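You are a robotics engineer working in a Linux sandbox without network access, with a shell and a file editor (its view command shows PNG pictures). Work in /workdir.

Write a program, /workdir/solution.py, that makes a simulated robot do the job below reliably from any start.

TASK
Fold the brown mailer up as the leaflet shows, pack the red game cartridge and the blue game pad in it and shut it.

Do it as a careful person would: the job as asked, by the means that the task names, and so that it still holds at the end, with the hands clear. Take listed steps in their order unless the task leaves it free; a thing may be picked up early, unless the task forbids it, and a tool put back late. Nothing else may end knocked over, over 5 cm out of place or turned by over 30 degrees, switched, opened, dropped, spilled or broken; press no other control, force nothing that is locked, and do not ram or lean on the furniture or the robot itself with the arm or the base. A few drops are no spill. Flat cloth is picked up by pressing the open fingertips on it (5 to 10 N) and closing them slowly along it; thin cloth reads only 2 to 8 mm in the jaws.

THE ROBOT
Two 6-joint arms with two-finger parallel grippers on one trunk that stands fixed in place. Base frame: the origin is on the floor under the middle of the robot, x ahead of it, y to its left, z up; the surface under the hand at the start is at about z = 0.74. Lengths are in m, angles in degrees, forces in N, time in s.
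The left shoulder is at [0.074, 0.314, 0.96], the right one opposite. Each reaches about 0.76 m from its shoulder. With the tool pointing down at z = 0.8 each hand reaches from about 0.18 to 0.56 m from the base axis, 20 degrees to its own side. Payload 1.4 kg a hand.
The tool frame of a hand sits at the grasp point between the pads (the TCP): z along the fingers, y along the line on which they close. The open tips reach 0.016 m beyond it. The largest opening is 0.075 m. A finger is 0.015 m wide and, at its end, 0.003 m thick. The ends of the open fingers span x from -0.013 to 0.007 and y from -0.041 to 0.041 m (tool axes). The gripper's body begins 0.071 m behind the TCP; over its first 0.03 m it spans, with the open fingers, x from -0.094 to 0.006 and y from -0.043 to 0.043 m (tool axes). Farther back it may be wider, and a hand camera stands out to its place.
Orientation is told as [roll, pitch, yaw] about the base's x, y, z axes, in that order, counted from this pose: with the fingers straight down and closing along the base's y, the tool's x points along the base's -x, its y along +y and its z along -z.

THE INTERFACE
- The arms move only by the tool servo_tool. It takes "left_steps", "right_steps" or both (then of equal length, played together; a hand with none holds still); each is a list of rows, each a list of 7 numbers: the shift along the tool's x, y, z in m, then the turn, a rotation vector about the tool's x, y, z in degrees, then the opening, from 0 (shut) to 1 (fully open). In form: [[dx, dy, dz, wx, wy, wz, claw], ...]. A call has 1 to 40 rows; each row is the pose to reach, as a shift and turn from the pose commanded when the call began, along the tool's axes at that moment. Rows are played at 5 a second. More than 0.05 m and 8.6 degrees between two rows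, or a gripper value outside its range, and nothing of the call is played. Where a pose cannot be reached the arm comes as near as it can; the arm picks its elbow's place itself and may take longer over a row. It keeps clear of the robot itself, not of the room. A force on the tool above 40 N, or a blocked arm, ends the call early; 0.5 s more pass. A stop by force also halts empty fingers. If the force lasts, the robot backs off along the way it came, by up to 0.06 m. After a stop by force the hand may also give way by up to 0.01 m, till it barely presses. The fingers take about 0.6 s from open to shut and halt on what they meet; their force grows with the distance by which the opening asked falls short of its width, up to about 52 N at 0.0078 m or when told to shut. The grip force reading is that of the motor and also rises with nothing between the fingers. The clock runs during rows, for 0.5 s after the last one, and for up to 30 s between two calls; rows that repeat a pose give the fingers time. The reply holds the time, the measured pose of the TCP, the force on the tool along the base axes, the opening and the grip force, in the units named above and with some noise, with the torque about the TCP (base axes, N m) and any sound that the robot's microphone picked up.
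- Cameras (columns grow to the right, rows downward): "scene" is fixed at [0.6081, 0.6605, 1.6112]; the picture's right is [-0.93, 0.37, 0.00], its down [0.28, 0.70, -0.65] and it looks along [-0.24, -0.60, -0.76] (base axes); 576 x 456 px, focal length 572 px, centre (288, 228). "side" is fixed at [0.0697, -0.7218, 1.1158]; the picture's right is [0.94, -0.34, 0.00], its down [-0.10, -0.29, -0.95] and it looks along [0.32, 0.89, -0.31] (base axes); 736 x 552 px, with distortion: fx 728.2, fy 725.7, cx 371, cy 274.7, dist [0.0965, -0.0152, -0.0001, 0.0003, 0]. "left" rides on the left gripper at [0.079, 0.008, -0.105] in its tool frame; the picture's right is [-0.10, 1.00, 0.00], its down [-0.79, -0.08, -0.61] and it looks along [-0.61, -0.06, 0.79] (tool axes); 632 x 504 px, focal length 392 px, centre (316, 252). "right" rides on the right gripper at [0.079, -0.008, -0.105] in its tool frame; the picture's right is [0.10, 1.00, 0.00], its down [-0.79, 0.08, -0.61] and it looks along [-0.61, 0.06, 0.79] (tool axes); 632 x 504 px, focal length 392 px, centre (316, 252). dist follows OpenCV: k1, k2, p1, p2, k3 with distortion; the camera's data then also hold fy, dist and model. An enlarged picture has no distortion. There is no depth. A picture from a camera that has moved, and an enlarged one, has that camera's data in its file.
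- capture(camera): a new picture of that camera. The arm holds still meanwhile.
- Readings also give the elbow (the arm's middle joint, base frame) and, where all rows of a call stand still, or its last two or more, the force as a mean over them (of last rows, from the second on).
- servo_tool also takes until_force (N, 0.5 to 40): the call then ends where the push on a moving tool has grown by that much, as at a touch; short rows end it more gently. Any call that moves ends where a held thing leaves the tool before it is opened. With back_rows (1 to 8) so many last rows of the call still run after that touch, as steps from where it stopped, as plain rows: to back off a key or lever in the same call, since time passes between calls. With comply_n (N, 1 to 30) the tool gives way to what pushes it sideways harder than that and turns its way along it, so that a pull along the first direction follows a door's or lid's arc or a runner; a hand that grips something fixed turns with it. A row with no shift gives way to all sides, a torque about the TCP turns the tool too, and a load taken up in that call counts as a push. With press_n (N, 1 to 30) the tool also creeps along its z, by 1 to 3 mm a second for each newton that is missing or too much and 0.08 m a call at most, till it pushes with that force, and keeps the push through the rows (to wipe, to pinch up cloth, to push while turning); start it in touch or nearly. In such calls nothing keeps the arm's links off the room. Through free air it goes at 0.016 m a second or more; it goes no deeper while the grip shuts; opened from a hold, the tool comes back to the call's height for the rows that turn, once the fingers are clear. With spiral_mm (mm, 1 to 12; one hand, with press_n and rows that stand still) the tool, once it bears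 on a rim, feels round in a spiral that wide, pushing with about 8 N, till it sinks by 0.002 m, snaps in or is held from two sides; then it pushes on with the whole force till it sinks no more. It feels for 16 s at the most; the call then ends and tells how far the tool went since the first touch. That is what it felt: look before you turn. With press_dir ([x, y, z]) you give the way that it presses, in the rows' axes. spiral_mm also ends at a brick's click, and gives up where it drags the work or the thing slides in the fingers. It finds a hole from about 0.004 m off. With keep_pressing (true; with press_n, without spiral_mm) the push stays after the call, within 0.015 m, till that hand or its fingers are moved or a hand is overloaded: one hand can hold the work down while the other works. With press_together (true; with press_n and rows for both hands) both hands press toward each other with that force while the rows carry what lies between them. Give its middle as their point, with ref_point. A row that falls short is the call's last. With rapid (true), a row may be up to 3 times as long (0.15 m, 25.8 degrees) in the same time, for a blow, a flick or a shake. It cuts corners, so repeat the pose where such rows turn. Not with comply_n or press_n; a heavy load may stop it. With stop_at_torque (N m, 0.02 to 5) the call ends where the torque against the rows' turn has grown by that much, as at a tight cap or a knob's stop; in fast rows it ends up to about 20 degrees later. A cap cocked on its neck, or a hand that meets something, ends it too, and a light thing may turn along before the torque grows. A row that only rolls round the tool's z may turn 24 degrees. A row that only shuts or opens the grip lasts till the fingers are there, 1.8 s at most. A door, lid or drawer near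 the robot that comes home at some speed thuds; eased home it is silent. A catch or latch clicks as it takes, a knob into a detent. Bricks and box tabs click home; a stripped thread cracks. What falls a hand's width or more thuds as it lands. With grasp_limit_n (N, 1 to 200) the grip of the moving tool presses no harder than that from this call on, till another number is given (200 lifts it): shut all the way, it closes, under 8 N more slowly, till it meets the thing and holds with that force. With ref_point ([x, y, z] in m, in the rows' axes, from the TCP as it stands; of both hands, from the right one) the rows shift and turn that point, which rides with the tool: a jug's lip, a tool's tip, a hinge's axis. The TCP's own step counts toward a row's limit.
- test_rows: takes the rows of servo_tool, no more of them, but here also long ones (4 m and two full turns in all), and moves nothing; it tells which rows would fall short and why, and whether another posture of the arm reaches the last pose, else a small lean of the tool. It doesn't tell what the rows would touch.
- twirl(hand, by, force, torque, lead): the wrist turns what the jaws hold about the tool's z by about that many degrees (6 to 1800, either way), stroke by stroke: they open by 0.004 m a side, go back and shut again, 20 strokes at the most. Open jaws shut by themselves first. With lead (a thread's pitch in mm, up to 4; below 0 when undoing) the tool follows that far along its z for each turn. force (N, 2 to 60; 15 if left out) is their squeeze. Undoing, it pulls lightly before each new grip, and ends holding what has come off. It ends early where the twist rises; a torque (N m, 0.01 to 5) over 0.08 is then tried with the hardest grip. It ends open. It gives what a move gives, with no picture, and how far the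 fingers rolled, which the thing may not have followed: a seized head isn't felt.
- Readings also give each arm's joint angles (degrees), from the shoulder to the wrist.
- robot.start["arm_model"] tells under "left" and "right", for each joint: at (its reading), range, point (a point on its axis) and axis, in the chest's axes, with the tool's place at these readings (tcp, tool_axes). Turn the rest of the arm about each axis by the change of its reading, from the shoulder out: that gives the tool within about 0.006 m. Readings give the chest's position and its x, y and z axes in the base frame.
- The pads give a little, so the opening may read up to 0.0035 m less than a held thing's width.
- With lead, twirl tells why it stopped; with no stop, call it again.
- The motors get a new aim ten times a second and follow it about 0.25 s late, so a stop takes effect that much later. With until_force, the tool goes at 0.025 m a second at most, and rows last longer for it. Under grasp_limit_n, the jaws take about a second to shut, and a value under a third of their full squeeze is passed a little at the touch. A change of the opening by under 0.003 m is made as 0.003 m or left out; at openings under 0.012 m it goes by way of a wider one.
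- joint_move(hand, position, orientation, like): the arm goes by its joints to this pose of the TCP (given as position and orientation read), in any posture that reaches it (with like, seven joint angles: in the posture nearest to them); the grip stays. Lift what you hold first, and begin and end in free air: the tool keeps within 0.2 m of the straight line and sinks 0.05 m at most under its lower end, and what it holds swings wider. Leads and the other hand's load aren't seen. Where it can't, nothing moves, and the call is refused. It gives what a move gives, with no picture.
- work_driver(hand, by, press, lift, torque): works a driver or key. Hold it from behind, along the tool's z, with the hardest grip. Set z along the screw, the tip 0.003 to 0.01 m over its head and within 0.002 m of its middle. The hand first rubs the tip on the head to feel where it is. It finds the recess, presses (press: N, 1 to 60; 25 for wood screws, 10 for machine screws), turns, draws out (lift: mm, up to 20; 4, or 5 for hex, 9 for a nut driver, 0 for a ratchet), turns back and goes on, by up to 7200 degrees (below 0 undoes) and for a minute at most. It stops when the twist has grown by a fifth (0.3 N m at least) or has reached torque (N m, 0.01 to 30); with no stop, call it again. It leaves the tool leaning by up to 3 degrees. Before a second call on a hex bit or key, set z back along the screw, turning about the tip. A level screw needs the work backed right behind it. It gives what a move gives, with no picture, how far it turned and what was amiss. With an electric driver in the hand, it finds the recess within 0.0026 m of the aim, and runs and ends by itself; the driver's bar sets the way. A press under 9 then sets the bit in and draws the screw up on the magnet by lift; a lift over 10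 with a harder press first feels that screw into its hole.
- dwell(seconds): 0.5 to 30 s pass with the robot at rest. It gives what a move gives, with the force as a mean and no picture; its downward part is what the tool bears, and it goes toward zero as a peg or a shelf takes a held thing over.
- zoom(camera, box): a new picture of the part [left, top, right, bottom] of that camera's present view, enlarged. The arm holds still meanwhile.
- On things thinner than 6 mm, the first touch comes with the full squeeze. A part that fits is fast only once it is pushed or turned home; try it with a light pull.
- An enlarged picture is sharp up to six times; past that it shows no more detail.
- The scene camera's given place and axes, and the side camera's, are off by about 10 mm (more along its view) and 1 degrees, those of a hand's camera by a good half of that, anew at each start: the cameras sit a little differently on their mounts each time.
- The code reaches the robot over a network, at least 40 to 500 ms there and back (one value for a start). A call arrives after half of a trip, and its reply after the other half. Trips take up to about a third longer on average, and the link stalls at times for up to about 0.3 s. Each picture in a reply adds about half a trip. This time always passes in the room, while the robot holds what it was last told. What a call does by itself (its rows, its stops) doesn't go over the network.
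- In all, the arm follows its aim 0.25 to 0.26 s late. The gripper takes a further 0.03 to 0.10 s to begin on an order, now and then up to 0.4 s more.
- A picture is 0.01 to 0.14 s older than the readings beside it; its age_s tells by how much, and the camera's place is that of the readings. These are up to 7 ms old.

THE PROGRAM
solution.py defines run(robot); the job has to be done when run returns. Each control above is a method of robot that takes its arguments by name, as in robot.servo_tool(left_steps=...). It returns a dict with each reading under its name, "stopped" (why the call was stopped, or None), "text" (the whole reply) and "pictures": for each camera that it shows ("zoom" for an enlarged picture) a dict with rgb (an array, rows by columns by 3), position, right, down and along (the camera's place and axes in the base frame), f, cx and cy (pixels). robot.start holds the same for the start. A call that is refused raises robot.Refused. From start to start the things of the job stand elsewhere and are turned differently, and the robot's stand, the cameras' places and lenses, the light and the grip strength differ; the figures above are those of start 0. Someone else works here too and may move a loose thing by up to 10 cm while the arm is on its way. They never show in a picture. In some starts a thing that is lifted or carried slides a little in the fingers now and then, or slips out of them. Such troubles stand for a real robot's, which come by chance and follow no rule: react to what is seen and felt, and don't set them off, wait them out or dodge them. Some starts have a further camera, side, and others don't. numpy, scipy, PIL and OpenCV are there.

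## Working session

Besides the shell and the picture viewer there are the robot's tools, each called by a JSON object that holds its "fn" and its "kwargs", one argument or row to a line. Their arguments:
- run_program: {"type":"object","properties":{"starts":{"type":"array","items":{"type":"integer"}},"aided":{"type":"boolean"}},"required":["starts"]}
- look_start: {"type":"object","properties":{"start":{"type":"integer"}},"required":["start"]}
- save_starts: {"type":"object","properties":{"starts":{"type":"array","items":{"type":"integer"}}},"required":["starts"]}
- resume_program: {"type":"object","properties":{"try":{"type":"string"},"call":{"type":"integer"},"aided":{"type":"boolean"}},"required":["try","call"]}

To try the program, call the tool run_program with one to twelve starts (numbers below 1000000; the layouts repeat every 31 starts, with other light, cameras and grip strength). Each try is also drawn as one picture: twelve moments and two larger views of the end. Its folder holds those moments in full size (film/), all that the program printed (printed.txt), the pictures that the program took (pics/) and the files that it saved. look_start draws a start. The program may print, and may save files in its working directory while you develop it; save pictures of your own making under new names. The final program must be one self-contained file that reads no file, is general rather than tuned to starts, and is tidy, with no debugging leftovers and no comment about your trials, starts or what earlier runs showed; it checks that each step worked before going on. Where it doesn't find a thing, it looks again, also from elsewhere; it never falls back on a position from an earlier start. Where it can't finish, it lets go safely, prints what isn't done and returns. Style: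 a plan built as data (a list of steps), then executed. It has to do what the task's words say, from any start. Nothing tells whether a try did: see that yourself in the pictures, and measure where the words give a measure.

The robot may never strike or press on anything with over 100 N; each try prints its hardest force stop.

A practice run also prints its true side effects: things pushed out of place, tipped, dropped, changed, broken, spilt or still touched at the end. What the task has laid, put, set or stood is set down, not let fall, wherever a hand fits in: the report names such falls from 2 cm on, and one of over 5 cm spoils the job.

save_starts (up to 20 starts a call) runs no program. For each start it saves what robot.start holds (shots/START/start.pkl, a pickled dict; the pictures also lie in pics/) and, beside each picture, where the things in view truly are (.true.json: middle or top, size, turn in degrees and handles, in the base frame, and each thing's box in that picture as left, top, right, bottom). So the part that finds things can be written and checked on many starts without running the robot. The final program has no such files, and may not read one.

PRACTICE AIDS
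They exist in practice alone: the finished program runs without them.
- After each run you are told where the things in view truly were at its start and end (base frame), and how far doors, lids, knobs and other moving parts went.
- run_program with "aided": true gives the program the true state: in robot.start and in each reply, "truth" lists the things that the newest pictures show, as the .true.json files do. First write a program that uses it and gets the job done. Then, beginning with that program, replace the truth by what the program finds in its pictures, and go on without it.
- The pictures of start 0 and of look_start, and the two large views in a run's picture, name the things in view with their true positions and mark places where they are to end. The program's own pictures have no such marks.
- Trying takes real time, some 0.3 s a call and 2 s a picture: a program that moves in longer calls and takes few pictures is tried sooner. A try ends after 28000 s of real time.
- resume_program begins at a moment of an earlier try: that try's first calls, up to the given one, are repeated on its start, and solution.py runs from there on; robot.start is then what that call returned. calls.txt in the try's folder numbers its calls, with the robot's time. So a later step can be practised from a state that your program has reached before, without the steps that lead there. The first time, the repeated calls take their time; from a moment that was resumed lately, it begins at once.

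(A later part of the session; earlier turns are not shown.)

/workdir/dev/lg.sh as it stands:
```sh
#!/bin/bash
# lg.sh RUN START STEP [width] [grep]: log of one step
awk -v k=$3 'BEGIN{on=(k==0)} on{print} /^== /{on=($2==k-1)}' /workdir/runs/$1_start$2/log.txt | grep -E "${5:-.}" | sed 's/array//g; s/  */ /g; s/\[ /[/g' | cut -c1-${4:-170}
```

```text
truly, at the end (base frame, m): brown mailer middle [0.385, 0.018, 0.741], turned -81.0 degrees; red game cartridge middle [0.395, 0.013, 0.751], turned 9.0 degrees; brown mailer inside top [0.389, 0.018, 0.743], turned -81.0 degrees; blue game pad middle [0.382, 0.017, 0.767], turned 10.0 degrees; brown mailer left wall top middle [0.373, 0.097, 0.8], turned to 89.3 degrees (shut 90.0, open 0.0); brown mailer left outer wall middle [0.372, 0.1, 0.771], turned to 89.5 degrees (shut 90.0, open 0.0); brown mailer left front ear middle [0.345, 0.092, 0.769], turned to 89.4 degrees (shut 90.0, open 0.0); brown mailer left inner wall middle [0.373, 0.093, 0.771], turned to 90.0 degrees (shut 90.0, open 0.0); brown mailer right wall top middle [0.398, -0.061, 0.799], turned to 92.5 degrees (shut 90.0, open 0.0); brown mailer left back ear middle [0.399, 0.101, 0.769], turned to 89.4 degrees (shut 90.0, open 0.0); brown mailer right front ear middle [0.37, -0.066, 0.769], turned to 89.4 degrees (shut 90.0, open 0.0); brown mailer left lid wing middle [0.376, 0.085, 0.777], turned to 100.8 degrees (shut 90.0, open 0.0); brown mailer right outer wall middle [0.398, -0.065, 0.771], turned to 89.5 degrees (shut 90.0, open 0.0); brown mailer right inner wall middle [0.397, -0.058, 0.771], turned to 86.8 degrees (shut 90.0, open 0.0); brown mailer right lid wing middle [0.398, -0.053, 0.776], turned to 91.2 degrees (shut 90.0, open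 0.0); brown mailer right back ear middle [0.425, -0.057, 0.769], turned to 89.4 degrees (shut 90.0, open 0.0)
truly, parts that move: brown mailer right lid wing turns from 90 (shut) to 0 (open) degrees: 0 at the start, -0.1 to 155 on the way, 91.2 at the end; brown mailer right back ear turns from 90 (shut) to 0 (open) degrees: 0 at the start, 0 to 144.7 on the way, 89.4 at the end; brown mailer right front ear turns from 90 (shut) to 0 (open) degrees: -0 at the start, -43.8 to 142.5 on the way, 89.4 at the end; brown mailer right inner wall turns from 90 (shut) to 0 (open) degrees: -0 at the start, -0 to 108.3 on the way, 86.8 at the end; brown mailer right wall top turns from 90 (shut) to 0 (open) degrees: -0 at the start, -0.1 to 99.4 on the way, 92.5 at the end; brown mailer front wall turns from 90 (shut) to 0 (open) degrees: 0 at the start, 0 to 152.4 on the way, 89.2 at the end; brown mailer right outer wall turns from 90 (shut) to 0 (open) degrees: -0 at the start, -0 to 90.4 on the way, 89.5 at the end; brown mailer lid turns from 90 (shut) to 0 (open) degrees: -0 at the start, -6.2 to 91.5 on the way, 91.5 at the end
ok 22

start 44: the program ran to its end; ended at 1423 s after 669 calls; force stops 0; side effects: none; picture: runs/055_start44/film.png
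truly, at the start (base frame, m): brown mailer middle [0.485, 0.096, 0.741], turned -84.0 degrees; red game cartridge middle [0.525, 0.375, 0.748], turned -49.0 degrees; brown mailer inside top [0.489, 0.097, 0.743], turned -84.0 degrees; blue game pad middle [0.413, -0.267, 0.748], turned 118.0 degrees; brown mailer right front ear middle [0.42, -0.013, 0.741], turned to -0.0 degrees (shut 90.0, open 0.0); brown mailer front wall middle [0.408, 0.088, 0.741], turned to 0.0 degrees (shut 90.0, open 0.0); brown mailer right wall top middle [0.5, -0.048, 0.741], turned to -0.0 degrees (shut 90.0, open 0.0); brown mailer right outer wall middle [0.497, -0.016, 0.741], turned to -0.0 degrees (shut 90.0, open 0.0); brown mailer right inner wall middle [0.504, -0.079, 0.741], turned to -0.0 degrees (shut 90.0, open 0.0); folded yellow t-shirt middle [0.586, 0.725, 0.771], turned -89.0 degrees; folded yellow t-shirt middle [0.578, 0.717, 0.75], turned -91.0 degrees; brown mailer left front ear middle [0.399, 0.189, 0.741], turned to -0.0 degrees (shut 90.0, open 0.0); brown mailer left inner wall middle [0.467, 0.271, 0.741], turned to -0.0 degrees (shut 90.0, open 0.0); brown mailer right back ear middle [0.572, 0.004, 0.741], turned to 0.0 degrees (shut 90.0, open 0.0); brown mailer left wall top middle [0.47, 0.24, 0.741], turned to -0.0 degrees (shut 90.0, open 0.0); brown mailer back wall middle [0.563, 0.104, 0.741], turned to -0.0 degrees (shut 90.0, open 0.0)
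truly, at the end (base frame, m): brown mailer middle [0.563, -0.036, 0.741], turned -90.0 degrees; red game cartridge middle [0.564, -0.043, 0.751], turned 177.0 degrees; brown mailer inside top [0.567, -0.036, 0.743], turned -90.0 degrees; blue game pad middle [0.553, -0.033, 0.767], turned 174.0 degrees; brown mailer tuck flap middle [0.544, -0.036, 0.881], turned to 69.4 degrees (shut 90.0, open 0.0); brown mailer left lid wing middle [0.572, 0.034, 0.832], turned to 94.3 degrees (shut 90.0, open 0.0); brown mailer lid middle [0.591, -0.036, 0.842], turned to 27.7 degrees (shut 90.0, open 0.0); brown mailer left wall top middle [0.564, 0.044, 0.8], turned to 87.2 degrees (shut 90.0, open 0.0); brown mailer front wall middle [0.514, -0.036, 0.77], turned to 89.6 degrees (shut 90.0, open 0.0); brown mailer left front ear middle [0.536, 0.044, 0.769], turned to 89.4 degrees (shut 90.0, open 0.0); brown mailer right lid wing middle [0.572, -0.106, 0.832], turned to 95.0 degrees (shut 90.0, open 0.0); brown mailer left inner wall middle [0.564, 0.04, 0.772], turned to 92.1 degrees (shut 90.0, open 0.0); brown mailer left outer wall middle [0.564, 0.047, 0.771], turned to 89.5 degrees (shut 90.0, open 0.0); brown mailer left back ear middle [0.591, 0.044, 0.769], turned to 89.4 degrees (shut 90.0, open 0.0); brown mailer right wall top middle [0.563, -0.116, 0.799], turned to 91.7 degrees (shut 90.0, open 0.0); brown mailer back wall middle [0.613, -0.036, 0.771], turned to 89.7 degrees (shut 90.0, open 0.0)
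truly, parts that move: brown mailer right front ear turns from 90 (shut) to 0 (open) degrees: -0 at the start, -45.3 to 140.1 on the way, 89.4 at the end; brown mailer front wall turns from 90 (shut) to 0 (open) degrees: 0 at the start, 0 to 152.8 on the way, 89.6 at the end; brown mailer right wall top turns from 90 (shut) to 0 (open) degrees: -0 at the start, -0 to 99.1 on the way, 91.7 at the end; brown mailer right outer wall turns from 90 (shut) to 0 (open) degrees: -0 at the start, -0 to 90.4 on the way, 89.5 at the end; brown mailer right inner wall turns from 90 (shut) to 0 (open) degrees: -0 at the start, -0 to 111.2 on the way, 87.6 at the end; brown mailer left front ear turns from 90 (shut) to 0 (open) degrees: -0 at the start, -45.3 to 143.5 on the way, 89.4 at the end; brown mailer left inner wall turns from 90 (shut) to 0 (open) degrees: -0 at the start, -0 to 100.6 on the way, 92.1 at the end; brown mailer right back ear turns from 90 (shut) to 0 (open) degrees: 0 at the start, 0 to 139.2 on the way, 89.4 at the end
FAILED shut the lid: Trouble('the left hand cannot reach [516.  -7. 83 21

start 47: the program ran to its end; ended at 1338 s after 585 calls; force stops 0; side effects: none; picture: runs/055_start47/film.png
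truly, at the start (base frame, m): brown mailer middle [0.404, 0.109, 0.741], turned 165.0 degrees; red game cartridge middle [0.362, 0.393, 0.748], turned 32.0 degrees; brown mailer inside top [0.403, 0.105, 0.743], turned 165.0 degrees; blue game pad middle [0.325, -0.186, 0.748], turned 12.0 degrees; brown mailer right lid wing middle [0.273, -0.016, 0.741], turned to 0.0 degrees (shut 90.0, open 0.0); brown mailer lid middle [0.363, -0.04, 0.741], turned to -0.0 degrees (shut 90.0, open 0.0); brown mailer tuck flap middle [0.344, -0.11, 0.741], turned to -0.0 degrees (shut 90.0, open 0.0); brown mailer right back ear middle [0.286, 0.062, 0.741], turned to 0.0 degrees (shut 90.0, open 0.0); brown mailer back wall middle [0.383, 0.033, 0.741], turned to -0.0 degrees (shut 90.0, open 0.0); brown mailer right front ear middle [0.326, 0.209, 0.741], turned to -0.0 degrees (shut 90.0, open 0.0); brown mailer right outer wall middle [0.295, 0.138, 0.741], turned to -0.0 degrees (shut 90.0, open 0.0); brown mailer right wall top middle [0.264, 0.147, 0.741], turned to -0.0 degrees (shut 90.0, open 0.0); brown mailer left lid wing middle [0.453, -0.065, 0.741], turned to 0.0 degrees (shut 90.0, open 0.0); brown mailer right inner wall middle [0.234, 0.155, 0.741], turned to -0.0 degrees (shut 90.0, open 0.0); brown mailer front wall middle [0.424, 0.183, 0.741], turned to 0.0 degrees (shut 90.0, open 0.0); brown mailer left back ear middle [0.481, 0.008, 0.741], turned to 0.0 degrees (shut 90.0, open 0.0)
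truly, at the end (base frame, m): brown mailer middle [0.481, 0.037, 0.741], turned -95.0 degrees; red game cartridge middle [0.488, 0.028, 0.751], turned -7.0 degrees; brown mailer inside top [0.485, 0.036, 0.743], turned -95.0 degrees; blue game pad middle [0.479, 0.037, 0.767], turned -3.0 degrees; brown mailer tuck flap middle [0.476, 0.037, 0.889], turned to 72.3 degrees (shut 90.0, open 0.0); brown mailer lid middle [0.516, 0.034, 0.845], turned to 18.1 degrees (shut 90.0, open 0.0); brown mailer left lid wing middle [0.502, 0.106, 0.838], turned to 93.5 degrees (shut 90.0, open 0.0); brown mailer front wall middle [0.432, 0.041, 0.77], turned to 89.6 degrees (shut 90.0, open 0.0); brown mailer right lid wing middle [0.49, -0.034, 0.838], turned to 96.7 degrees (shut 90.0, open 0.0); brown mailer left wall top middle [0.488, 0.116, 0.8], turned to 89.2 degrees (shut 90.0, open 0.0); brown mailer right wall top middle [0.475, -0.043, 0.799], turned to 91.2 degrees (shut 90.0, open 0.0); brown mailer left front ear middle [0.46, 0.119, 0.769], turned to 89.4 degrees (shut 90.0, open 0.0); brown mailer left inner wall middle [0.488, 0.113, 0.771], turned to 90.1 degrees (shut 90.0, open 0.0); brown mailer right front ear middle [0.447, -0.041, 0.769], turned to 89.4 degrees (shut 90.0, open 0.0); brown mailer left outer wall middle [0.488, 0.12, 0.771], turned to 89.5 degrees (shut 90.0, open 0.0); brown mailer right inner wall middle [0.475, -0.04, 0.771], turned to 88.1 degrees (shut 90.0, open 0.0)
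truly, parts that move: brown mailer right lid wing turns from 90 (shut) to 0 (open) degrees: 0 at the start, 0 to 164.6 on the way, 96.7 at the end; brown mailer lid turns from 90 (shut) to 0 (open) degrees: -0 at the start, -5.8 to 48.6 on the way, 18.1 at the end; brown mailer tuck flap turns from 90 (shut) to 0 (open) degrees: -0 at the start, -0 to 126.9 on the way, 72.3 at the end; brown mailer right back ear turns from 90 (shut) to 0 (open) degrees: 0 at the start, 0 to 155.6 on the way, 89.4 at the end; brown mailer back wall turns from 90 (shut) to 0 (open) degrees: -0 at the start, -0.1 to 129.9 on the way, 89.9 at the end; brown mailer right front ear turns from 90 (shut) to 0 (open) degrees: -0 at the start, -48.5 to 139 on the way, 89.4 at the end; brown mailer right outer wall turns from 90 (shut) to 0 (open) degrees: -0 at the start, -0 to 90.4 on the way, 89.5 at the end; brown mailer right wall top turns from 90 (shut) to 0 (open) degrees: -0 at the start, -0 to 99.2 on the way, 91.2 at the end
FAILED shut the lid: Trouble('the left hand cannot reach [520.   7. 94 21

start 48: the program ran to its end; ended at 939 s after 427 calls; force stops 1, the hardest at 44 N; side effects: post box right side is still touched; post box right roll is still touched; post box right inner is still touched; post box left side is still touched; post box left inner is still touched; post box left dust is still touched; picture: runs/055_start48/film.png
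truly, at the start (base frame, m): brown mailer middle [0.48, 0.122, 0.741], turned 126.0 degrees; red game cartridge middle [0.401, 0.415, 0.748], turned 176.0 degrees; brown mailer inside top [0.477, 0.119, 0.743], turned 126.0 degrees; blue game pad middle [0.527, -0.273, 0.748], turned 3.0 degrees; brown mailer tuck flap middle [0.296, -0.011, 0.741], turned to -0.0 degrees (shut 90.0, open 0.0); brown mailer left lid wing middle [0.409, -0.044, 0.741], turned to 0.0 degrees (shut 90.0, open 0.0); brown mailer lid middle [0.355, 0.031, 0.741], turned to -0.0 degrees (shut 90.0, open 0.0); brown mailer right lid wing middle [0.3, 0.107, 0.741], turned to 0.0 degrees (shut 90.0, open 0.0); brown mailer right back ear middle [0.359, 0.159, 0.741], turned to 0.0 degrees (shut 90.0, open 0.0); brown mailer left back ear middle [0.477, -0.005, 0.741], turned to 0.0 degrees (shut 90.0, open 0.0); brown mailer back wall middle [0.417, 0.076, 0.741], turned to -0.0 degrees (shut 90.0, open 0.0); brown mailer right wall top middle [0.395, 0.239, 0.741], turned to -0.0 degrees (shut 90.0, open 0.0); brown mailer right inner wall middle [0.377, 0.265, 0.741], turned to -0.0 degrees (shut 90.0, open 0.0); brown mailer right outer wall middle [0.414, 0.213, 0.741], turned to -0.0 degrees (shut 90.0, open 0.0); brown mailer left outer wall middle [0.546, 0.03, 0.741], turned to -0.0 degrees (shut 90.0, open 0.0); brown mailer left wall top middle [0.565, 0.004, 0.741], turned to -0.0 degrees (shut 90.0, open 0.0)
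truly, at the end (base frame, m): brown mailer middle [0.371, 0.177, 0.861], turned -78.0 degrees; red game cartridge middle [0.401, 0.415, 0.748], turned 176.0 degrees; brown mailer inside top [0.375, 0.178, 0.863], turned -78.0 degrees; blue game pad middle [0.527, -0.273, 0.748], turned 3.0 degrees; brown mailer left front ear middle [0.328, 0.242, 0.905], turned to 89.4 degrees (shut 90.0, open 0.0); brown mailer right wall top middle [0.39, 0.089, 0.903], turned to 84.9 degrees (shut 90.0, open 0.0); brown mailer right inner wall middle [0.388, 0.098, 0.876], turned to 94.3 degrees (shut 90.0, open 0.0); brown mailer right front ear middle [0.361, 0.089, 0.873], turned to 89.4 degrees (shut 90.0, open 0.0); brown mailer right outer wall middle [0.39, 0.091, 0.873], turned to 89.5 degrees (shut 90.0, open 0.0); brown mailer left inner wall middle [0.356, 0.244, 0.906], turned to 89.2 degrees (shut 90.0, open 0.0); brown mailer left outer wall middle [0.355, 0.251, 0.906], turned to 89.4 degrees (shut 90.0, open 0.0); brown mailer right back ear middle [0.417, 0.101, 0.873], turned to 89.4 degrees (shut 90.0, open 0.0); brown mailer left wall top middle [0.357, 0.243, 0.934], turned to 90.1 degrees (shut 90.0, open 0.0); brown mailer left back ear middle [0.383, 0.254, 0.904], turned to 89.4 degrees (shut 90.0, open 0.0); brown mailer front wall middle [0.324, 0.161, 0.889], turned to 88.6 degrees (shut 90.0, open 0.0); brown mailer right lid wing middle [0.453, 0.08, 0.945], turned to 0.3 degrees (shut 90.0, open 0.0)
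truly, parts that move: brown mailer tuck flap turns from 90 (shut) to 0 (open) degrees: -0 at the start, -0 to 61.4 on the way, 26.8 at the end; brown mailer left lid wing turns from 90 (shut) to 0 (open) degrees: 0 at the start, -1.2 to 1 on the way, 0.1 at the end; brown mailer lid turns from 90 (shut) to 0 (open) degrees: -0 at the start, -1.5 to 12.3 on the way, -1.1 at the end; brown mailer right lid wing turns from 90 (shut) to 0 (open) degrees: 0 at the start, 0 to 0.5 on the way, 0.3 at the end; brown mailer right back ear turns from 90 (shut) to 0 (open) degrees: 0 at the start, 0 to 136.2 on the way, 89.4 at the end; brown mailer left back ear turns from 90 (shut) to 0 (open) degrees: 0 at the start, -8.1 to 135.4 on the way, 89.4 at the end; brown mailer back wall turns from 90 (shut) to 0 (open) degrees: -0 at the start, -0.1 to 129 on the way, 89.3 at the end; brown mailer right wall top turns from 90 (shut) to 0 (open) degrees: -0 at the start, -0 to 98.5 on the way, 84.9 at the end
FAILED fold the left side: Trouble('stopped in row 13 (left hand): the 15

start 54: the program ran to its end; ended at 737 s after 352 calls; force stops 1, the hardest at 40 N; side effects: post box right side is still touched; post box right inner is still touched; post box front is still touched; picture: runs/055_start54/film.png
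truly, at the start (base frame, m): brown mailer middle [0.445, -0.007, 0.741], turned -127.0 degrees; red game cartridge middle [0.418, 0.291, 0.748], turned 144.0 degrees; brown mailer inside top [0.449, -0.01, 0.743], turned -127.0 degrees; blue game pad middle [0.37, -0.237, 0.748], turned -84.0 degrees; brown mailer front wall middle [0.384, 0.04, 0.741], turned to 0.0 degrees (shut 90.0, open 0.0); brown mailer left front ear middle [0.446, 0.12, 0.741], turned to -0.0 degrees (shut 90.0, open 0.0); brown mailer right front ear middle [0.323, -0.041, 0.741], turned to -0.0 degrees (shut 90.0, open 0.0); brown mailer left outer wall middle [0.514, 0.082, 0.741], turned to -0.0 degrees (shut 90.0, open 0.0); brown mailer left wall top middle [0.534, 0.108, 0.741], turned to -0.0 degrees (shut 90.0, open 0.0); brown mailer right outer wall middle [0.377, -0.097, 0.741], turned to -0.0 degrees (shut 90.0, open 0.0); brown mailer left inner wall middle [0.553, 0.133, 0.741], turned to -0.0 degrees (shut 90.0, open 0.0); brown mailer right wall top middle [0.357, -0.122, 0.741], turned to -0.0 degrees (shut 90.0, open 0.0); brown mailer back wall middle [0.507, -0.055, 0.741], turned to -0.0 degrees (shut 90.0, open 0.0); brown mailer left back ear middle [0.568, 0.026, 0.741], turned to 0.0 degrees (shut 90.0, open 0.0); brown mailer right inner wall middle [0.338, -0.147, 0.741], turned to -0.0 degrees (shut 90.0, open 0.0); brown mailer right back ear middle [0.445, -0.134, 0.741], turned to 0.0 degrees (shut 90.0, open 0.0)
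truly, at the end (base frame, m): brown mailer middle [0.384, -0.003, 0.743], turned -86.0 degrees; red game cartridge middle [0.423, 0.331, 0.748], turned 119.0 degrees; brown mailer inside top [0.388, -0.003, 0.744], turned -86.0 degrees; blue game pad middle [0.377, -0.365, 0.748], turned -120.0 degrees; brown mailer left front ear middle [0.35, 0.075, 0.77], turned to 89.4 degrees (shut 90.0, open 0.0); brown mailer right wall top middle [0.389, -0.083, 0.801], turned to 94.3 degrees (shut 90.0, open 0.0); brown mailer right front ear middle [0.361, -0.085, 0.771], turned to 89.4 degrees (shut 90.0, open 0.0); brown mailer right inner wall middle [0.39, -0.08, 0.772], turned to 86.2 degrees (shut 90.0, open 0.0); brown mailer right outer wall middle [0.39, -0.087, 0.772], turned to 89.6 degrees (shut 90.0, open 0.0); brown mailer left outer wall middle [0.378, 0.08, 0.771], turned to 89.6 degrees (shut 90.0, open 0.0); brown mailer left inner wall middle [0.379, 0.073, 0.773], turned to 98.1 degrees (shut 90.0, open 0.0); brown mailer left wall top middle [0.378, 0.077, 0.801], turned to 81.1 degrees (shut 90.0, open 0.0); brown mailer right back ear middle [0.418, -0.081, 0.771], turned to 89.4 degrees (shut 90.0, open 0.0); brown mailer left back ear middle [0.406, 0.079, 0.77], turned to 89.4 degrees (shut 90.0, open 0.0); brown mailer front wall middle [0.335, -0.007, 0.771], turned to 88.6 degrees (shut 90.0, open 0.0); brown mailer right lid wing middle [0.441, -0.092, 0.849], turned to 0.3 degrees (shut 90.0, open 0.0)
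truly, parts that move: brown mailer front wall turns from 90 (shut) to 0 (open) degrees: 0 at the start, 0 to 153.4 on the way, 88.6 at the end; brown mailer left front ear turns from 90 (shut) to 0 (open) degrees: -0 at the start, -47.1 to 147.9 on the way, 89.4 at the end; brown mailer right front ear turns from 90 (shut) to 0 (open) degrees: -0 at the start, -47.1 to 143.3 on the way, 89.4 at the end; brown mailer left outer wall turns from 90 (shut) to 0 (open) degrees: -0 at the start, -0 to 90.3 on the way, 89.6 at the end; brown mailer left wall top turns from 90 (shut) to 0 (open) degrees: -0 at the start, -0 to 99.1 on the way, 81.1 at the end; brown mailer right outer wall turns from 90 (shut) to 0 (open) degrees: -0 at the start, -0 to 90.4 on the way, 89.6 at the end; brown mailer left inner wall turns from 90 (shut) to 0 (open) degrees: -0 at the start, -0 to 110.3 on the way, 98.1 at the end; brown mailer right wall top turns from 90 (shut) to 0 (open) degrees: -0 at the start, -0.1 to 99.5 on the way, 94.3 at the end
FAILED fold the left side: Trouble('stopped in row 1 (left hand): the  15

start 58: the program ran to its end; ended at 1135 s after 513 calls; force stops 0; side effects: none; picture: runs/055_start58/film.png
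truly, at the start (base frame, m): brown mailer middle [0.454, 0.01, 0.741], turned -149.0 degrees; red game cartridge middle [0.415, 0.307, 0.748], turned 154.0 degrees; brown mailer inside top [0.456, 0.007, 0.743], turned -149.0 degrees; blue game pad middle [0.461, -0.25, 0.748], turned -5.0 degrees; brown mailer right front ear middle [0.327, 0.024, 0.741], turned to -0.0 degrees (shut 90.0, open 0.0); brown mailer front wall middle [0.414, 0.077, 0.741], turned to 0.0 degrees (shut 90.0, open 0.0); brown mailer right outer wall middle [0.357, -0.047, 0.741], turned to -0.0 degrees (shut 90.0, open 0.0); brown mailer right wall top middle [0.329, -0.064, 0.741], turned to -0.0 degrees (shut 90.0, open 0.0); brown mailer left front ear middle [0.502, 0.128, 0.741], turned to -0.0 degrees (shut 90.0, open 0.0); brown mailer right inner wall middle [0.302, -0.08, 0.741], turned to -0.0 degrees (shut 90.0, open 0.0); brown mailer left outer wall middle [0.55, 0.067, 0.741], turned to -0.0 degrees (shut 90.0, open 0.0); brown mailer right back ear middle [0.406, -0.107, 0.741], turned to 0.0 degrees (shut 90.0, open 0.0); brown mailer back wall middle [0.493, -0.057, 0.741], turned to -0.0 degrees (shut 90.0, open 0.0); brown mailer left wall top middle [0.578, 0.084, 0.741], turned to -0.0 degrees (shut 90.0, open 0.0); brown mailer left inner wall middle [0.605, 0.1, 0.741], turned to -0.0 degrees (shut 90.0, open 0.0); brown mailer left back ear middle [0.58, -0.004, 0.741], turned to 0.0 degrees (shut 90.0, open 0.0)
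truly, at the end (base frame, m): brown mailer middle [0.386, 0.015, 0.741], turned -82.0 degrees; red game cartridge middle [0.398, 0.012, 0.751], turned 8.0 degrees; brown mailer inside top [0.39, 0.015, 0.743], turned -82.0 degrees; blue game pad middle [0.386, 0.016, 0.767], turned 10.0 degrees; brown mailer left wall top middle [0.374, 0.094, 0.8], turned to 87.1 degrees (shut 90.0, open 0.0); brown mailer left outer wall middle [0.374, 0.097, 0.771], turned to 89.5 degrees (shut 90.0, open 0.0); brown mailer left front ear middle [0.347, 0.09, 0.769], turned to 89.4 degrees (shut 90.0, open 0.0); brown mailer left inner wall middle [0.375, 0.09, 0.772], turned to 92.2 degrees (shut 90.0, open 0.0); brown mailer right wall top middle [0.397, -0.065, 0.799], turned to 91.9 degrees (shut 90.0, open 0.0); brown mailer left back ear middle [0.401, 0.098, 0.769], turned to 89.4 degrees (shut 90.0, open 0.0); brown mailer right front ear middle [0.369, -0.069, 0.769], turned to 89.4 degrees (shut 90.0, open 0.0); brown mailer left lid wing middle [0.377, 0.083, 0.776], turned to 99.7 degrees (shut 90.0, open 0.0); brown mailer right outer wall middle [0.398, -0.068, 0.771], turned to 89.5 degrees (shut 90.0, open 0.0); brown mailer right inner wall middle [0.397, -0.061, 0.771], turned to 87.4 degrees (shut 90.0, open 0.0); brown mailer right lid wing middle [0.397, -0.054, 0.776], turned to 97.4 degrees (shut 90.0, open 0.0); brown mailer right back ear middle [0.424, -0.061, 0.769], turned to 89.4 degrees (shut 90.0, open 0.0)
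truly, parts that move: brown mailer right front ear turns from 90 (shut) to 0 (open) degrees: -0 at the start, -47.1 to 143.3 on the way, 89.4 at the end; brown mailer front wall turns from 90 (shut) to 0 (open) degrees: 0 at the start, 0 to 153.3 on the way, 89.1 at the end; brown mailer right outer wall turns from 90 (shut) to 0 (open) degrees: -0 at the start, -1.4 to 90.4 on the way, 89.5 at the end; brown mailer right wall top turns from 90 (shut) to 0 (open) degrees: -0 at the start, -0 to 99.3 on the way, 91.9 at the end; brown mailer left front ear turns from 90 (shut) to 0 (open) degrees: -0 at the start, -47.1 to 145.8 on the way, 89.4 at the end; brown mailer right inner wall turns from 90 (shut) to 0 (open) degrees: -0 at the start, -0 to 109.5 on the way, 87.4 at the end; brown mailer left outer wall turns from 90 (shut) to 0 (open) degrees: -0 at the start, -0 to 90.4 on the way, 89.5 at the end; brown mailer right back ear turns from 90 (shut) to 0 (open) degrees: 0 at the start, 0 to 144.9 on the way, 89.4 at the end
ok 22

start 61: the program ran to its end; ended at 877 s after 435 calls; force stops 0; side effects: post box right side is still touched; post box right inner is still touched; post box left side is still touched; post box left inner is still touched; picture: runs/055_start61/film.png
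truly, at the start (base frame, m): brown mailer middle [0.418, -0.069, 0.741], turned 102.0 degrees; red game cartridge middle [0.566, 0.174, 0.748], turned -162.0 degrees; brown mailer inside top [0.414, -0.07, 0.743], turned 102.0 degrees; blue game pad middle [0.538, -0.351, 0.748], turned 17.0 degrees; folded yellow t-shirt middle [0.586, 0.625, 0.771], turned -89.0 degrees; folded yellow t-shirt middle [0.578, 0.617, 0.75], turned -91.0 degrees; brown mailer right inner wall middle [0.383, 0.104, 0.741], turned to -0.0 degrees (shut 90.0, open 0.0); brown mailer left inner wall middle [0.454, -0.242, 0.741], turned to -0.0 degrees (shut 90.0, open 0.0); brown mailer left lid wing middle [0.286, -0.191, 0.741], turned to 0.0 degrees (shut 90.0, open 0.0); brown mailer right wall top middle [0.389, 0.073, 0.741], turned to -0.0 degrees (shut 90.0, open 0.0); brown mailer left wall top middle [0.447, -0.211, 0.741], turned to -0.0 degrees (shut 90.0, open 0.0); brown mailer left back ear middle [0.364, -0.184, 0.741], turned to 0.0 degrees (shut 90.0, open 0.0)
truly, at the end (base frame, m): brown mailer middle [0.37, 0.005, 0.741], turned -86.0 degrees; red game cartridge middle [0.529, 0.345, 0.748], turned -90.0 degrees; brown mailer inside top [0.374, 0.005, 0.743], turned -86.0 degrees; blue game pad middle [0.538, -0.351, 0.748], turned 17.0 degrees; brown mailer left front ear middle [0.337, 0.083, 0.769], turned to 89.5 degrees (shut 90.0, open 0.0); brown mailer right front ear middle [0.348, -0.077, 0.769], turned to 89.5 degrees (shut 90.0, open 0.0); brown mailer left inner wall middle [0.366, 0.082, 0.771], turned to 92.5 degrees (shut 90.0, open 0.0); brown mailer left outer wall middle [0.365, 0.088, 0.771], turned to 89.8 degrees (shut 90.0, open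 0.0); brown mailer right wall top middle [0.376, -0.074, 0.8], turned to 89.8 degrees (shut 90.0, open 0.0); brown mailer right inner wall middle [0.375, -0.071, 0.771], turned to 90.8 degrees (shut 90.0, open 0.0); brown mailer right outer wall middle [0.376, -0.078, 0.771], turned to 90.0 degrees (shut 90.0, open 0.0); brown mailer left wall top middle [0.365, 0.085, 0.8], turned to 88.0 degrees (shut 90.0, open 0.0); brown mailer right back ear middle [0.403, -0.073, 0.769], turned to 89.5 degrees (shut 90.0, open 0.0); brown mailer left back ear middle [0.393, 0.087, 0.769], turned to 89.5 degrees (shut 90.0, open 0.0); brown mailer front wall middle [0.321, 0.002, 0.77], turned to 89.5 degrees (shut 90.0, open 0.0); brown mailer right lid wing middle [0.427, -0.084, 0.847], turned to 0.2 degrees (shut 90.0, open 0.0)
truly, parts that move: brown mailer right inner wall turns from 90 (shut) to 0 (open) degrees: -0 at the start, -0 to 110.4 on the way, 90.8 at the end; brown mailer left inner wall turns from 90 (shut) to 0 (open) degrees: -0 at the start, -0 to 98.8 on the way, 92.5 at the end; brown mailer left lid wing turns from 90 (shut) to 0 (open) degrees: 0 at the start, -1.4 to 0.6 on the way, -1.2 at the end; brown mailer right wall top turns from 90 (shut) to 0 (open) degrees: -0 at the start, -0 to 99.2 on the way, 89.8 at the end; brown mailer left wall top turns from 90 (shut) to 0 (open) degrees: -0 at the start, -0 to 99.4 on the way, 88 at the end; brown mailer left back ear turns from 90 (shut) to 0 (open) degrees: 0 at the start, -9.8 to 134.4 on the way, 89.5 at the end; brown mailer right outer wall turns from 90 (shut) to 0 (open) degrees: -0 at the start, -6.2 to 90.4 on the way, 90 at the end; brown mailer right back ear turns from 90 (shut) to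 0 (open) degrees: 0 at the start, 0 to 137.4 on the way, 89.5 at the end
FAILED fold the left side: Trouble('the left arm was in its own way') 15
```

```bash
cd /workdir
for s in 31 33 38; do echo "--- $s"; dev/lg.sh 055 $s 15 190 | head -24; done
```

```text
--- 31
 see#358 l q1.0 d[0.5 0.6 0.2] e[-10.9 3.7 0.2]
 #359 tipped r153 b11 y1 Fr-0.9 Ft0.1 op0.0 | lid -1.4 x 387 y -3 til 9
 #361 lifted r99 b27 y0 Fr-0.1 Ft1.3 op0.0 | Linnwal 10.6 Lwaltop 11.8 Loutwal 19.2 x 386 yaw -92 til 1
 #362 sweep 62 r98 b60 y-1 Fr1.2 Ft1.2 op0.0 | fro 88.8 Lfroear 85.6 Linnwal 6.7 Lwaltop 7.8 Loutwal 54.7 til 0
 #363 sweep 92 r95 b91 y2 Fr2.8 Ft-0.5 op0.0 | Lfroear 89.3 Linnwal 5.3 Lwaltop 6.2 Loutwal 88.8
 #364 curled r36 b113 y-1 Fr-1.6 Ft0.7 op27.7 | Linnwal 51.4 Lwaltop 97.5 Lbacear 89.3 y -4
 TEXT 369 ['heard: click', 'stopped in row 3 (left hand): the held thing left the tool; the commanded pose is now the measured one']
 #373 up op21.8 | Linnwal 98.3 Lwaltop 80.9 y -3
 TEXT 376 ["left hand out of reach, approached as far as the arm can: row 8 (row 8: the arm would meet the robot's body; short by 0.009 m and 2.0 degrees)"]
fold the left side: the left arm was in its own way
 see#383 l q0.76 d[2.4 -0.9 -1. ] e[-10.4 2.7 0.3] Lbacear 77>78~1.7(89.4)! Loutwal 0>78~1.1(89.6)! Lwaltop 1>3~2.7(81.2)! Linnwal 1>3~2.9(98.0)!
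 see#385 l q0.8 d[1.6 0.2 0.3] e[-8.9 2.9 0.6] Lbacear 78>78~1.5(89.4)! Loutwal 78>89~0.7(89.6) Lwaltop 3>2~2.1(81.2)! Linnwal 3>-0~2.2(98.0)!
 see#391 r q0.87 d[-1.8 -2.1 -0.3] e[-10.6 0.9 0.3] Lwaltop 2>2~2.2(81.2)!
 see#393 r q0.6 d[0. 0. 0.] e[-10.6 0.9 0.3] Lbacear 78>78~1.6(89.4)! Loutwal 89>89~0.8(89.6) Lwaltop 2>2~2.2(81.2)! Linnwal -0>-0~2.2(98.0)!
 see#395 r q0.94 d[0.1 -1.2 -0.1] e[-10.5 -0.4 0.2] Lbacear 78>80~1.0(89.4)! Loutwal 89>90~0.6(89.6) Lwaltop 2>93~2.1(81.2)! Linnwal -0>0~2.3(98.0)!
 see#397 r q0.91 d[0.8 0.1 0. ] e[-9.8 -0.3 0.2] Lbacear 80>80~1.0(89.4)! Loutwal 90>89~0.6(89.6) Lwaltop 93>95~2.1(81.2)! Linnwal 0>0~2.4(98.0)!
 see#400 r q0.89 d[-0.3 0.2 0.2] e[-10.1 -0.1 0.4] Lwaltop 95>95~2.1(81.2)!
 #405 holds op8.8 | Rwaltop 90 Rinnwal 90.5 fla 25.1 x 385 y -4
 see#407 l q0.83 d[-2. 0.5 0.1] e[-11.1 3.4 0.5] Lwaltop 95>96~2.2(81.2)! Linnwal 0>1~2.5(98.0)!
 #409 curled r29 b109 y5 Fr-0.3 Ft-0.0 op27.7 | y -5
 #413 slide 8 0 z18 g8.2 op9.4 | Lwaltop 82.6 Loutwal 90
 #414 slide 8 11 z17 g9.1 op9.4 | 
 #415 slide 8 17 z10 g8.4 op9.4 | Linnwal 95.1 Lwaltop 85.4
 #416 slide 5 14 z10 g7.8 op9.4 | x 384
--- 33
 see#347 l q0.94 d[-0.3 0.6 0. ] e[-3.3 -1.3 -0.7]
 #348 tipped r153 b11 y2 Fr-1.7 Ft0.4 op0.0 | lid -1.1 til 8
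 #350 lifted r99 b25 y-1 Fr-0.1 Ft2.0 op0.0 | Linnwal 11.2 Lwaltop 12.5 Loutwal 18.3 x 378 y 3 til 1
 #351 sweep 62 r96 b58 y-1 Fr3.1 Ft1.6 op0.0 | Linnwal 6.6 Lfroear 85.4 Loutwal 53.6 fro 88.8 x 377 til 0
 #352 sweep 90 r97 b92 y0 Fr3.8 Ft-0.6 op0.0 | Linnwal 5.4 Lwaltop 10.2 Lfroear 89.3 Loutwal 89.1
 #353 curled r37 b108 y-0 Fr-4.0 Ft2.3 op27.8 | Linnwal 46.8 Lwaltop 98.6 Lbacear 89.4 y 2
 TEXT 357 ['stopped in row 3 (left hand): the held thing left the tool; the commanded pose is now the measured one']
 #359 slide 8 0 z21 g11.4 op9.0 | Linnwal 111 Lwaltop 69 Loutwal 90 x 378 y 1
 TEXT 360 ['heard: click']
 #360 slide 8 11 z20 g11.4 op9.2 | Linnwal 100.1 Lwaltop 80.3
 #363 up op22.2 | 
 TEXT 365 ["left hand out of reach, approached as far as the arm can: row 7 (row 7: the arm would meet the robot's body; short by 0.011 m and 2.0 degrees)"]
fold the left side: the left arm was in its own way
 see#372 l q0.94 d[1. 2.2 -0.7] e[-3.3 -0. -1.4] fla 26>26~3.4(20.3)! Lbacear 76>76~2.8(89.4)! Lfroear 84>84~3.1(89.4)! Loutwal -0>140~2.4(89.5)! Lwaltop 0>-0~2.8(85.2)! Linnwal 1>2~2.9(94.1
 see#374 l q0.93 d[0. -1.9 0.1] e[-3.3 -2. -1.3] fla 26>26~3.3(20.3)! Lbacear 76>75~2.2(89.4)! Lfroear 84>82~1.3(89.4)! Loutwal 140>91~0.5(89.5) Lwaltop -0>122~3.0(85.2)! Linnwal 2>3~3.0(94.
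 see#378 r q0.95 d[1.6 -1.5 0.1] e[-1.7 -3.5 -1.2] Lfroear 82>82~1.3(89.4)! Lwaltop 122>123~3.0(85.2)!
 see#380 r q0.96 d[0.5 -0.2 -0.1] e[-1.2 -3.7 -1.3] Lbacear 75>75~2.3(89.4)! Lfroear 82>82~1.3(89.4)! Loutwal 91>89~0.8(89.5) Lwaltop 123>122~3.0(85.2)! Linnwal 3>3~3.0(94.1)!
 see#382 r q0.87 d[0.3 -0.5 -0.1] e[-0.9 -4.2 -1.4] Lbacear 75>76~1.4(89.4)! Lfroear 82>82~1.1(89.4)! Loutwal 89>90~0.7(89.5) Lwaltop 122>122~2.1(85.2)! Linnwal 3>64~2.2(94.1)!
 see#385 r q0.93 d[0.1 -0.3 0.1] e[-0.8 -4.5 -1.3] Lfroear 82>82~1.2(89.4)! Lwaltop 122>122~2.1(85.2)!
 #389 holds op8.7 | Linnwal 94.1 Lwaltop 85.2 bac 89.2 fla 20.3 x 377 y 4
 see#393 l q0.79 d[-1.8 2. -0.2] e[-1.6 -3.5 -1.5] Lbacear 76>76~1.7(89.4)! Lfroear 82>84~0.8(89.4)! Lwaltop 122>122~2.2(85.2)! Linnwal 64>64~2.3(94.1)!
 #395 curled r42 b95 y-3 Fr-1.3 Ft1.0 op27.1 | 
 #399 slide 8 0 z19 g24.8 op9.0 | Linnwal 95.7
 #400 slide 8 11 z20 g24.9 op9.0 | 
--- 38
 see#354 l q0.89 d[-0.8 -0.2 0.2] e[3. -6.1 -1.6]
 #355 tipped r152 b11 y0 Fr-0.8 Ft0.3 op0.0 | lid -1.3 x 377 y 6 til 9
 #357 lifted r99 b26 y-2 Fr-0.3 Ft1.5 op0.0 | Loutwal 19.8 Lwaltop 11.4 Linnwal 10.3 y 7 til 1
 #358 sweep 62 r98 b60 y-2 Fr1.6 Ft1.2 op0.0 | Loutwal 55.9 Lwaltop 7.5 Linnwal 6.4 Lfroear 85.8
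 #359 sweep 92 r97 b92 y0 Fr2.1 Ft0.0 op0.0 | Loutwal 90 Lwaltop 6.3 Linnwal 5.4 Lfroear 89.5 til 0
 #360 curled r35 b109 y-2 Fr-2.1 Ft1.4 op25.9 | Lbacear 90 Lwaltop 99.2 Linnwal 50.7 y 6
 TEXT 365 ['stopped in row 4 (left hand): the held thing left the tool; the commanded pose is now the measured one']
 #367 slide 8 0 z18 g9.3 op9.0 | Lwaltop 69.2 Linnwal 110.8 fro 88.5
 TEXT 368 ['heard: click']
 #368 slide 8 11 z17 g10.4 op9.4 | Lwaltop 80.6 Linnwal 99.8
 #371 up op22.0 | 
 TEXT 374 ["left hand out of reach, approached as far as the arm can: row 6 (row 6: the arm would meet the robot's body; short by 0.01 m and 2.0 degrees)"]
fold the left side: the left arm was in its own way
 see#381 l q0.92 d[0.2 -0.5 0.2] e[3.1 -5.6 -1.4] fla 33>33~3.6(27.9)! Lbacear 77>77~1.8(89.4)! Lfroear 85>84~1.7(89.4)! Loutwal -1>90~0.5(89.5) Lwaltop 0>-40~2.0(86.6)! Linnwal 1>-0~2.2(92.
 see#383 l q0.79 d[-1.3 0.2 -0.1] e[1.8 -5.3 -1.5] Lbacear 77>77~1.5(89.4)! Lfroear 84>83~1.7(89.4)! Loutwal 90>-40~2.4(89.5)! Lwaltop -40>-40~3.0(86.6)! Linnwal -0>0~3.0(92.7)!
 see#387 r q0.87 d[0.6 -0.6 0.2] e[2.3 -6. -1.3] Lfroear 83>84~1.8(89.4)! Lwaltop -40>-40~3.0(86.6)!
 #391 holds op8.6 | fla 27.9 Lwaltop 86.6 Linnwal 92.7 Rwaltop 93.2 Rinnwal 87.3 y 8
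 see#394 l q0.54 d[0. 0. 0.] e[3.3 -8. -1.3] Lfroear 84>84~2.1(89.4)! Loutwal -40>-40~2.7(89.5)! Linnwal 0>0~3.2(92.7)!
 see#396 l q0.57 d[0. 0. 0.] e[3.3 -8. -1.3] Lfroear 84>84~2.1(89.4)! Lwaltop -40>-40~3.2(86.6)! Linnwal 0>0~3.2(92.7)!
 see#398 l q0.65 d[0. 0. 0.] e[3.3 -8. -1.3] Lbacear 77>77~4.4(89.4)! Lfroear 84>84~4.5(89.4)! Loutwal -40>-40~4.8(89.5)! Lwaltop -40>-40~5.1(86.6)! Linnwal 0>0~5.1(92.7)!
fold the left side: there is no place to look from
 see#405 l q0.74 d[-0.2 1.6 -0. ] e[3.2 -6.4 -1.3] Lbacear 77>75~1.3(89.4)! Lfroear 84>84~1.3(89.4)! Loutwal -40>102~1.1(89.5)! Lwaltop -40>-35~2.3(86.6)! Linnwal 0>2~2.5(92.7)!
 see#407 l q0.84 d[0.7 0.3 0.1] e[3.8 -6.1 -1.2] Lbacear 75>75~1.2(89.4)! Lfroear 84>84~1.3(89.4)! Loutwal 102>126~1.5(89.5)! Lwaltop -35>-35~2.7(86.6)! Linnwal 2>0~2.7(92.7)!
 see#411 r q0.89 d[-0.6 -0.5 0.1] e[3.2 -6.6 -1.1] Lfroear 84>84~1.4(89.4)! Lwaltop -35>-35~2.7(86.6)!
```

```bash
cd /workdir; grep -h "would meet" runs/055_start*/log.txt | cut -c1-200 | sed 's/ *TEXT//; s/, approached as far as the arm can//' | head -30; for s in 31 33 35 37 38 40 44 47 48 54 58 61; do echo "--- $s"; grep -vE '^(  |==|END)' runs/055_start$s/log.txt | cut -c1-150; done
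```

```text
 253 ["right hand out of reach: row 8 (row 8: the arm would meet the robot's body; short by 0.004 m and 1.0 degrees)"]
 376 ["left hand out of reach: row 8 (row 8: the arm would meet the robot's body; short by 0.009 m and 2.0 degrees)"]
 417 ["left hand out of reach: row 7 (row 7: the arm would meet the robot's body; short by 0.003 m and 1.0 degrees)"]
 290 ["right hand out of reach: row 8 (row 8: the arm would meet the robot's body; short by 0.012 m and 2.0 degrees)"]
 365 ["left hand out of reach: row 7 (row 7: the arm would meet the robot's body; short by 0.011 m and 2.0 degrees)"]
 403 ["left hand out of reach: row 8 (row 8: the arm would meet the robot's body; short by 0.004 m and 1.0 degrees)"]
 409 ["left hand out of reach: row 7 (row 7: the arm would meet the robot's body; short by 0.008 m and 2.0 degrees)"]
 374 ["left hand out of reach: row 6 (row 6: the arm would meet the robot's body; short by 0.01 m and 2.0 degrees)"]
 433 ["left hand out of reach: row 4 (row 4: the arm would meet the robot's body; short by 0.004 m and 1.0 degrees)"]
 255 ["right hand out of reach: row 11 (row 11: the arm would meet the robot's body; short by 0.005 m and 1.0 degrees)"]
 330 ["left hand out of reach: row 8 (row 8: the arm would meet the robot's body; short by 0.013 m and 3.0 degrees)"]
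 331 ["left hand out of reach: row 7 (row 7: the arm would meet the robot's body; short by 0.009 m and 2.0 degrees)"]
 312 ["left hand out of reach: row 8 (row 8: the arm would meet the robot's body; short by 0.013 m and 3.0 degrees)"]
 261 ["right hand out of reach: row 10 (row 10: the arm would meet the robot's body; short by 0.007 m and 1.0 degrees)"]
 267 ["right hand out of reach: row 12 (row 12: the arm would meet the robot's body; short by 0.003 m and 0.0 degrees)"]
 386 ["left hand out of reach: row 6 (row 6: the arm would meet the robot's body; short by 0.009 m and 2.0 degrees)"]
 425 ["left hand out of reach: row 5 (row 5: the arm would meet the robot's body; short by 0.003 m and 1.0 degrees)"]
 351 ["left hand out of reach: row 8 (row 8: the arm would meet the robot's body; short by 0.003 m and 1.0 degrees)", 'heard: click']
 283 ["right hand out of reach: row 8 (row 8: the arm would meet the robot's body; short by 0.008 m and 2.0 degrees)"]
 354 ["left hand out of reach: row 6 (row 6: the arm would meet the robot's body; short by 0.005 m and 1.0 degrees)"]
 389 ["left hand out of reach: row 5 (row 5: the arm would meet the robot's body; short by 0.004 m and 1.0 degrees)"]
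 395 ["left hand out of reach: row 7 (row 7: the arm would meet the robot's body; short by 0.013 m and 2.0 degrees)"]
 435 ["left hand out of reach: row 6 (row 6: the arm would meet the robot's body; short by 0.004 m and 1.0 degrees)"]
--- 31
fold the right side: the right tab did not click
fold the left side: the left arm was in its own way
fold the left side: the left tab did not click
fold the left side: the left tab did not click
--- 33
fold the left side: the left arm was in its own way
fold the left side: the left tab did not click
fold the left side: the left tab did not click
--- 35
fold the left side: the left tab did not click
--- 37
lay the blank across: stopped in row 33 (right hand): the force on the tool passed its limit at 40 N (the readings are from after the stop)
lay the blank across: the mailer does not look as it should
lay the blank across: the mailer does not look as it should
--- 38
fold the left side: the left arm was in its own way
fold the left side: there is no place to look from
fold the left side: the left arm was in its own way
--- 40
--- 44
fold the right wing in: the left hand missed the card
fold the left wing in: the left wing stands at 39 degrees
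bend the flap in: the flap stands at 35 degrees
shut the lid: the lid stands at 22 degrees
shut the lid: the left hand cannot reach [519.  -8. 830.]
shut the lid: the left hand cannot reach [516.  -7. 830.]
--- 47
fold the left wing in: the left wing stands at 40 degrees
shut the lid: the lid stands at 22 degrees
shut the lid: the left hand cannot reach [484.  33. 888.]
shut the lid: the left hand cannot reach [520.   7. 943.]
--- 48
fold the right side: the right tab did not click
fold the left side: the left arm was in its own way
fold the left side: the left arm was in its own way
--- 54
fold the left side: the left arm was in its own way
--- 58
--- 61
fold the left side: the left arm was in its own way
fold the left side: the left arm was in its own way
fold the left side: the left arm was in its own way
```

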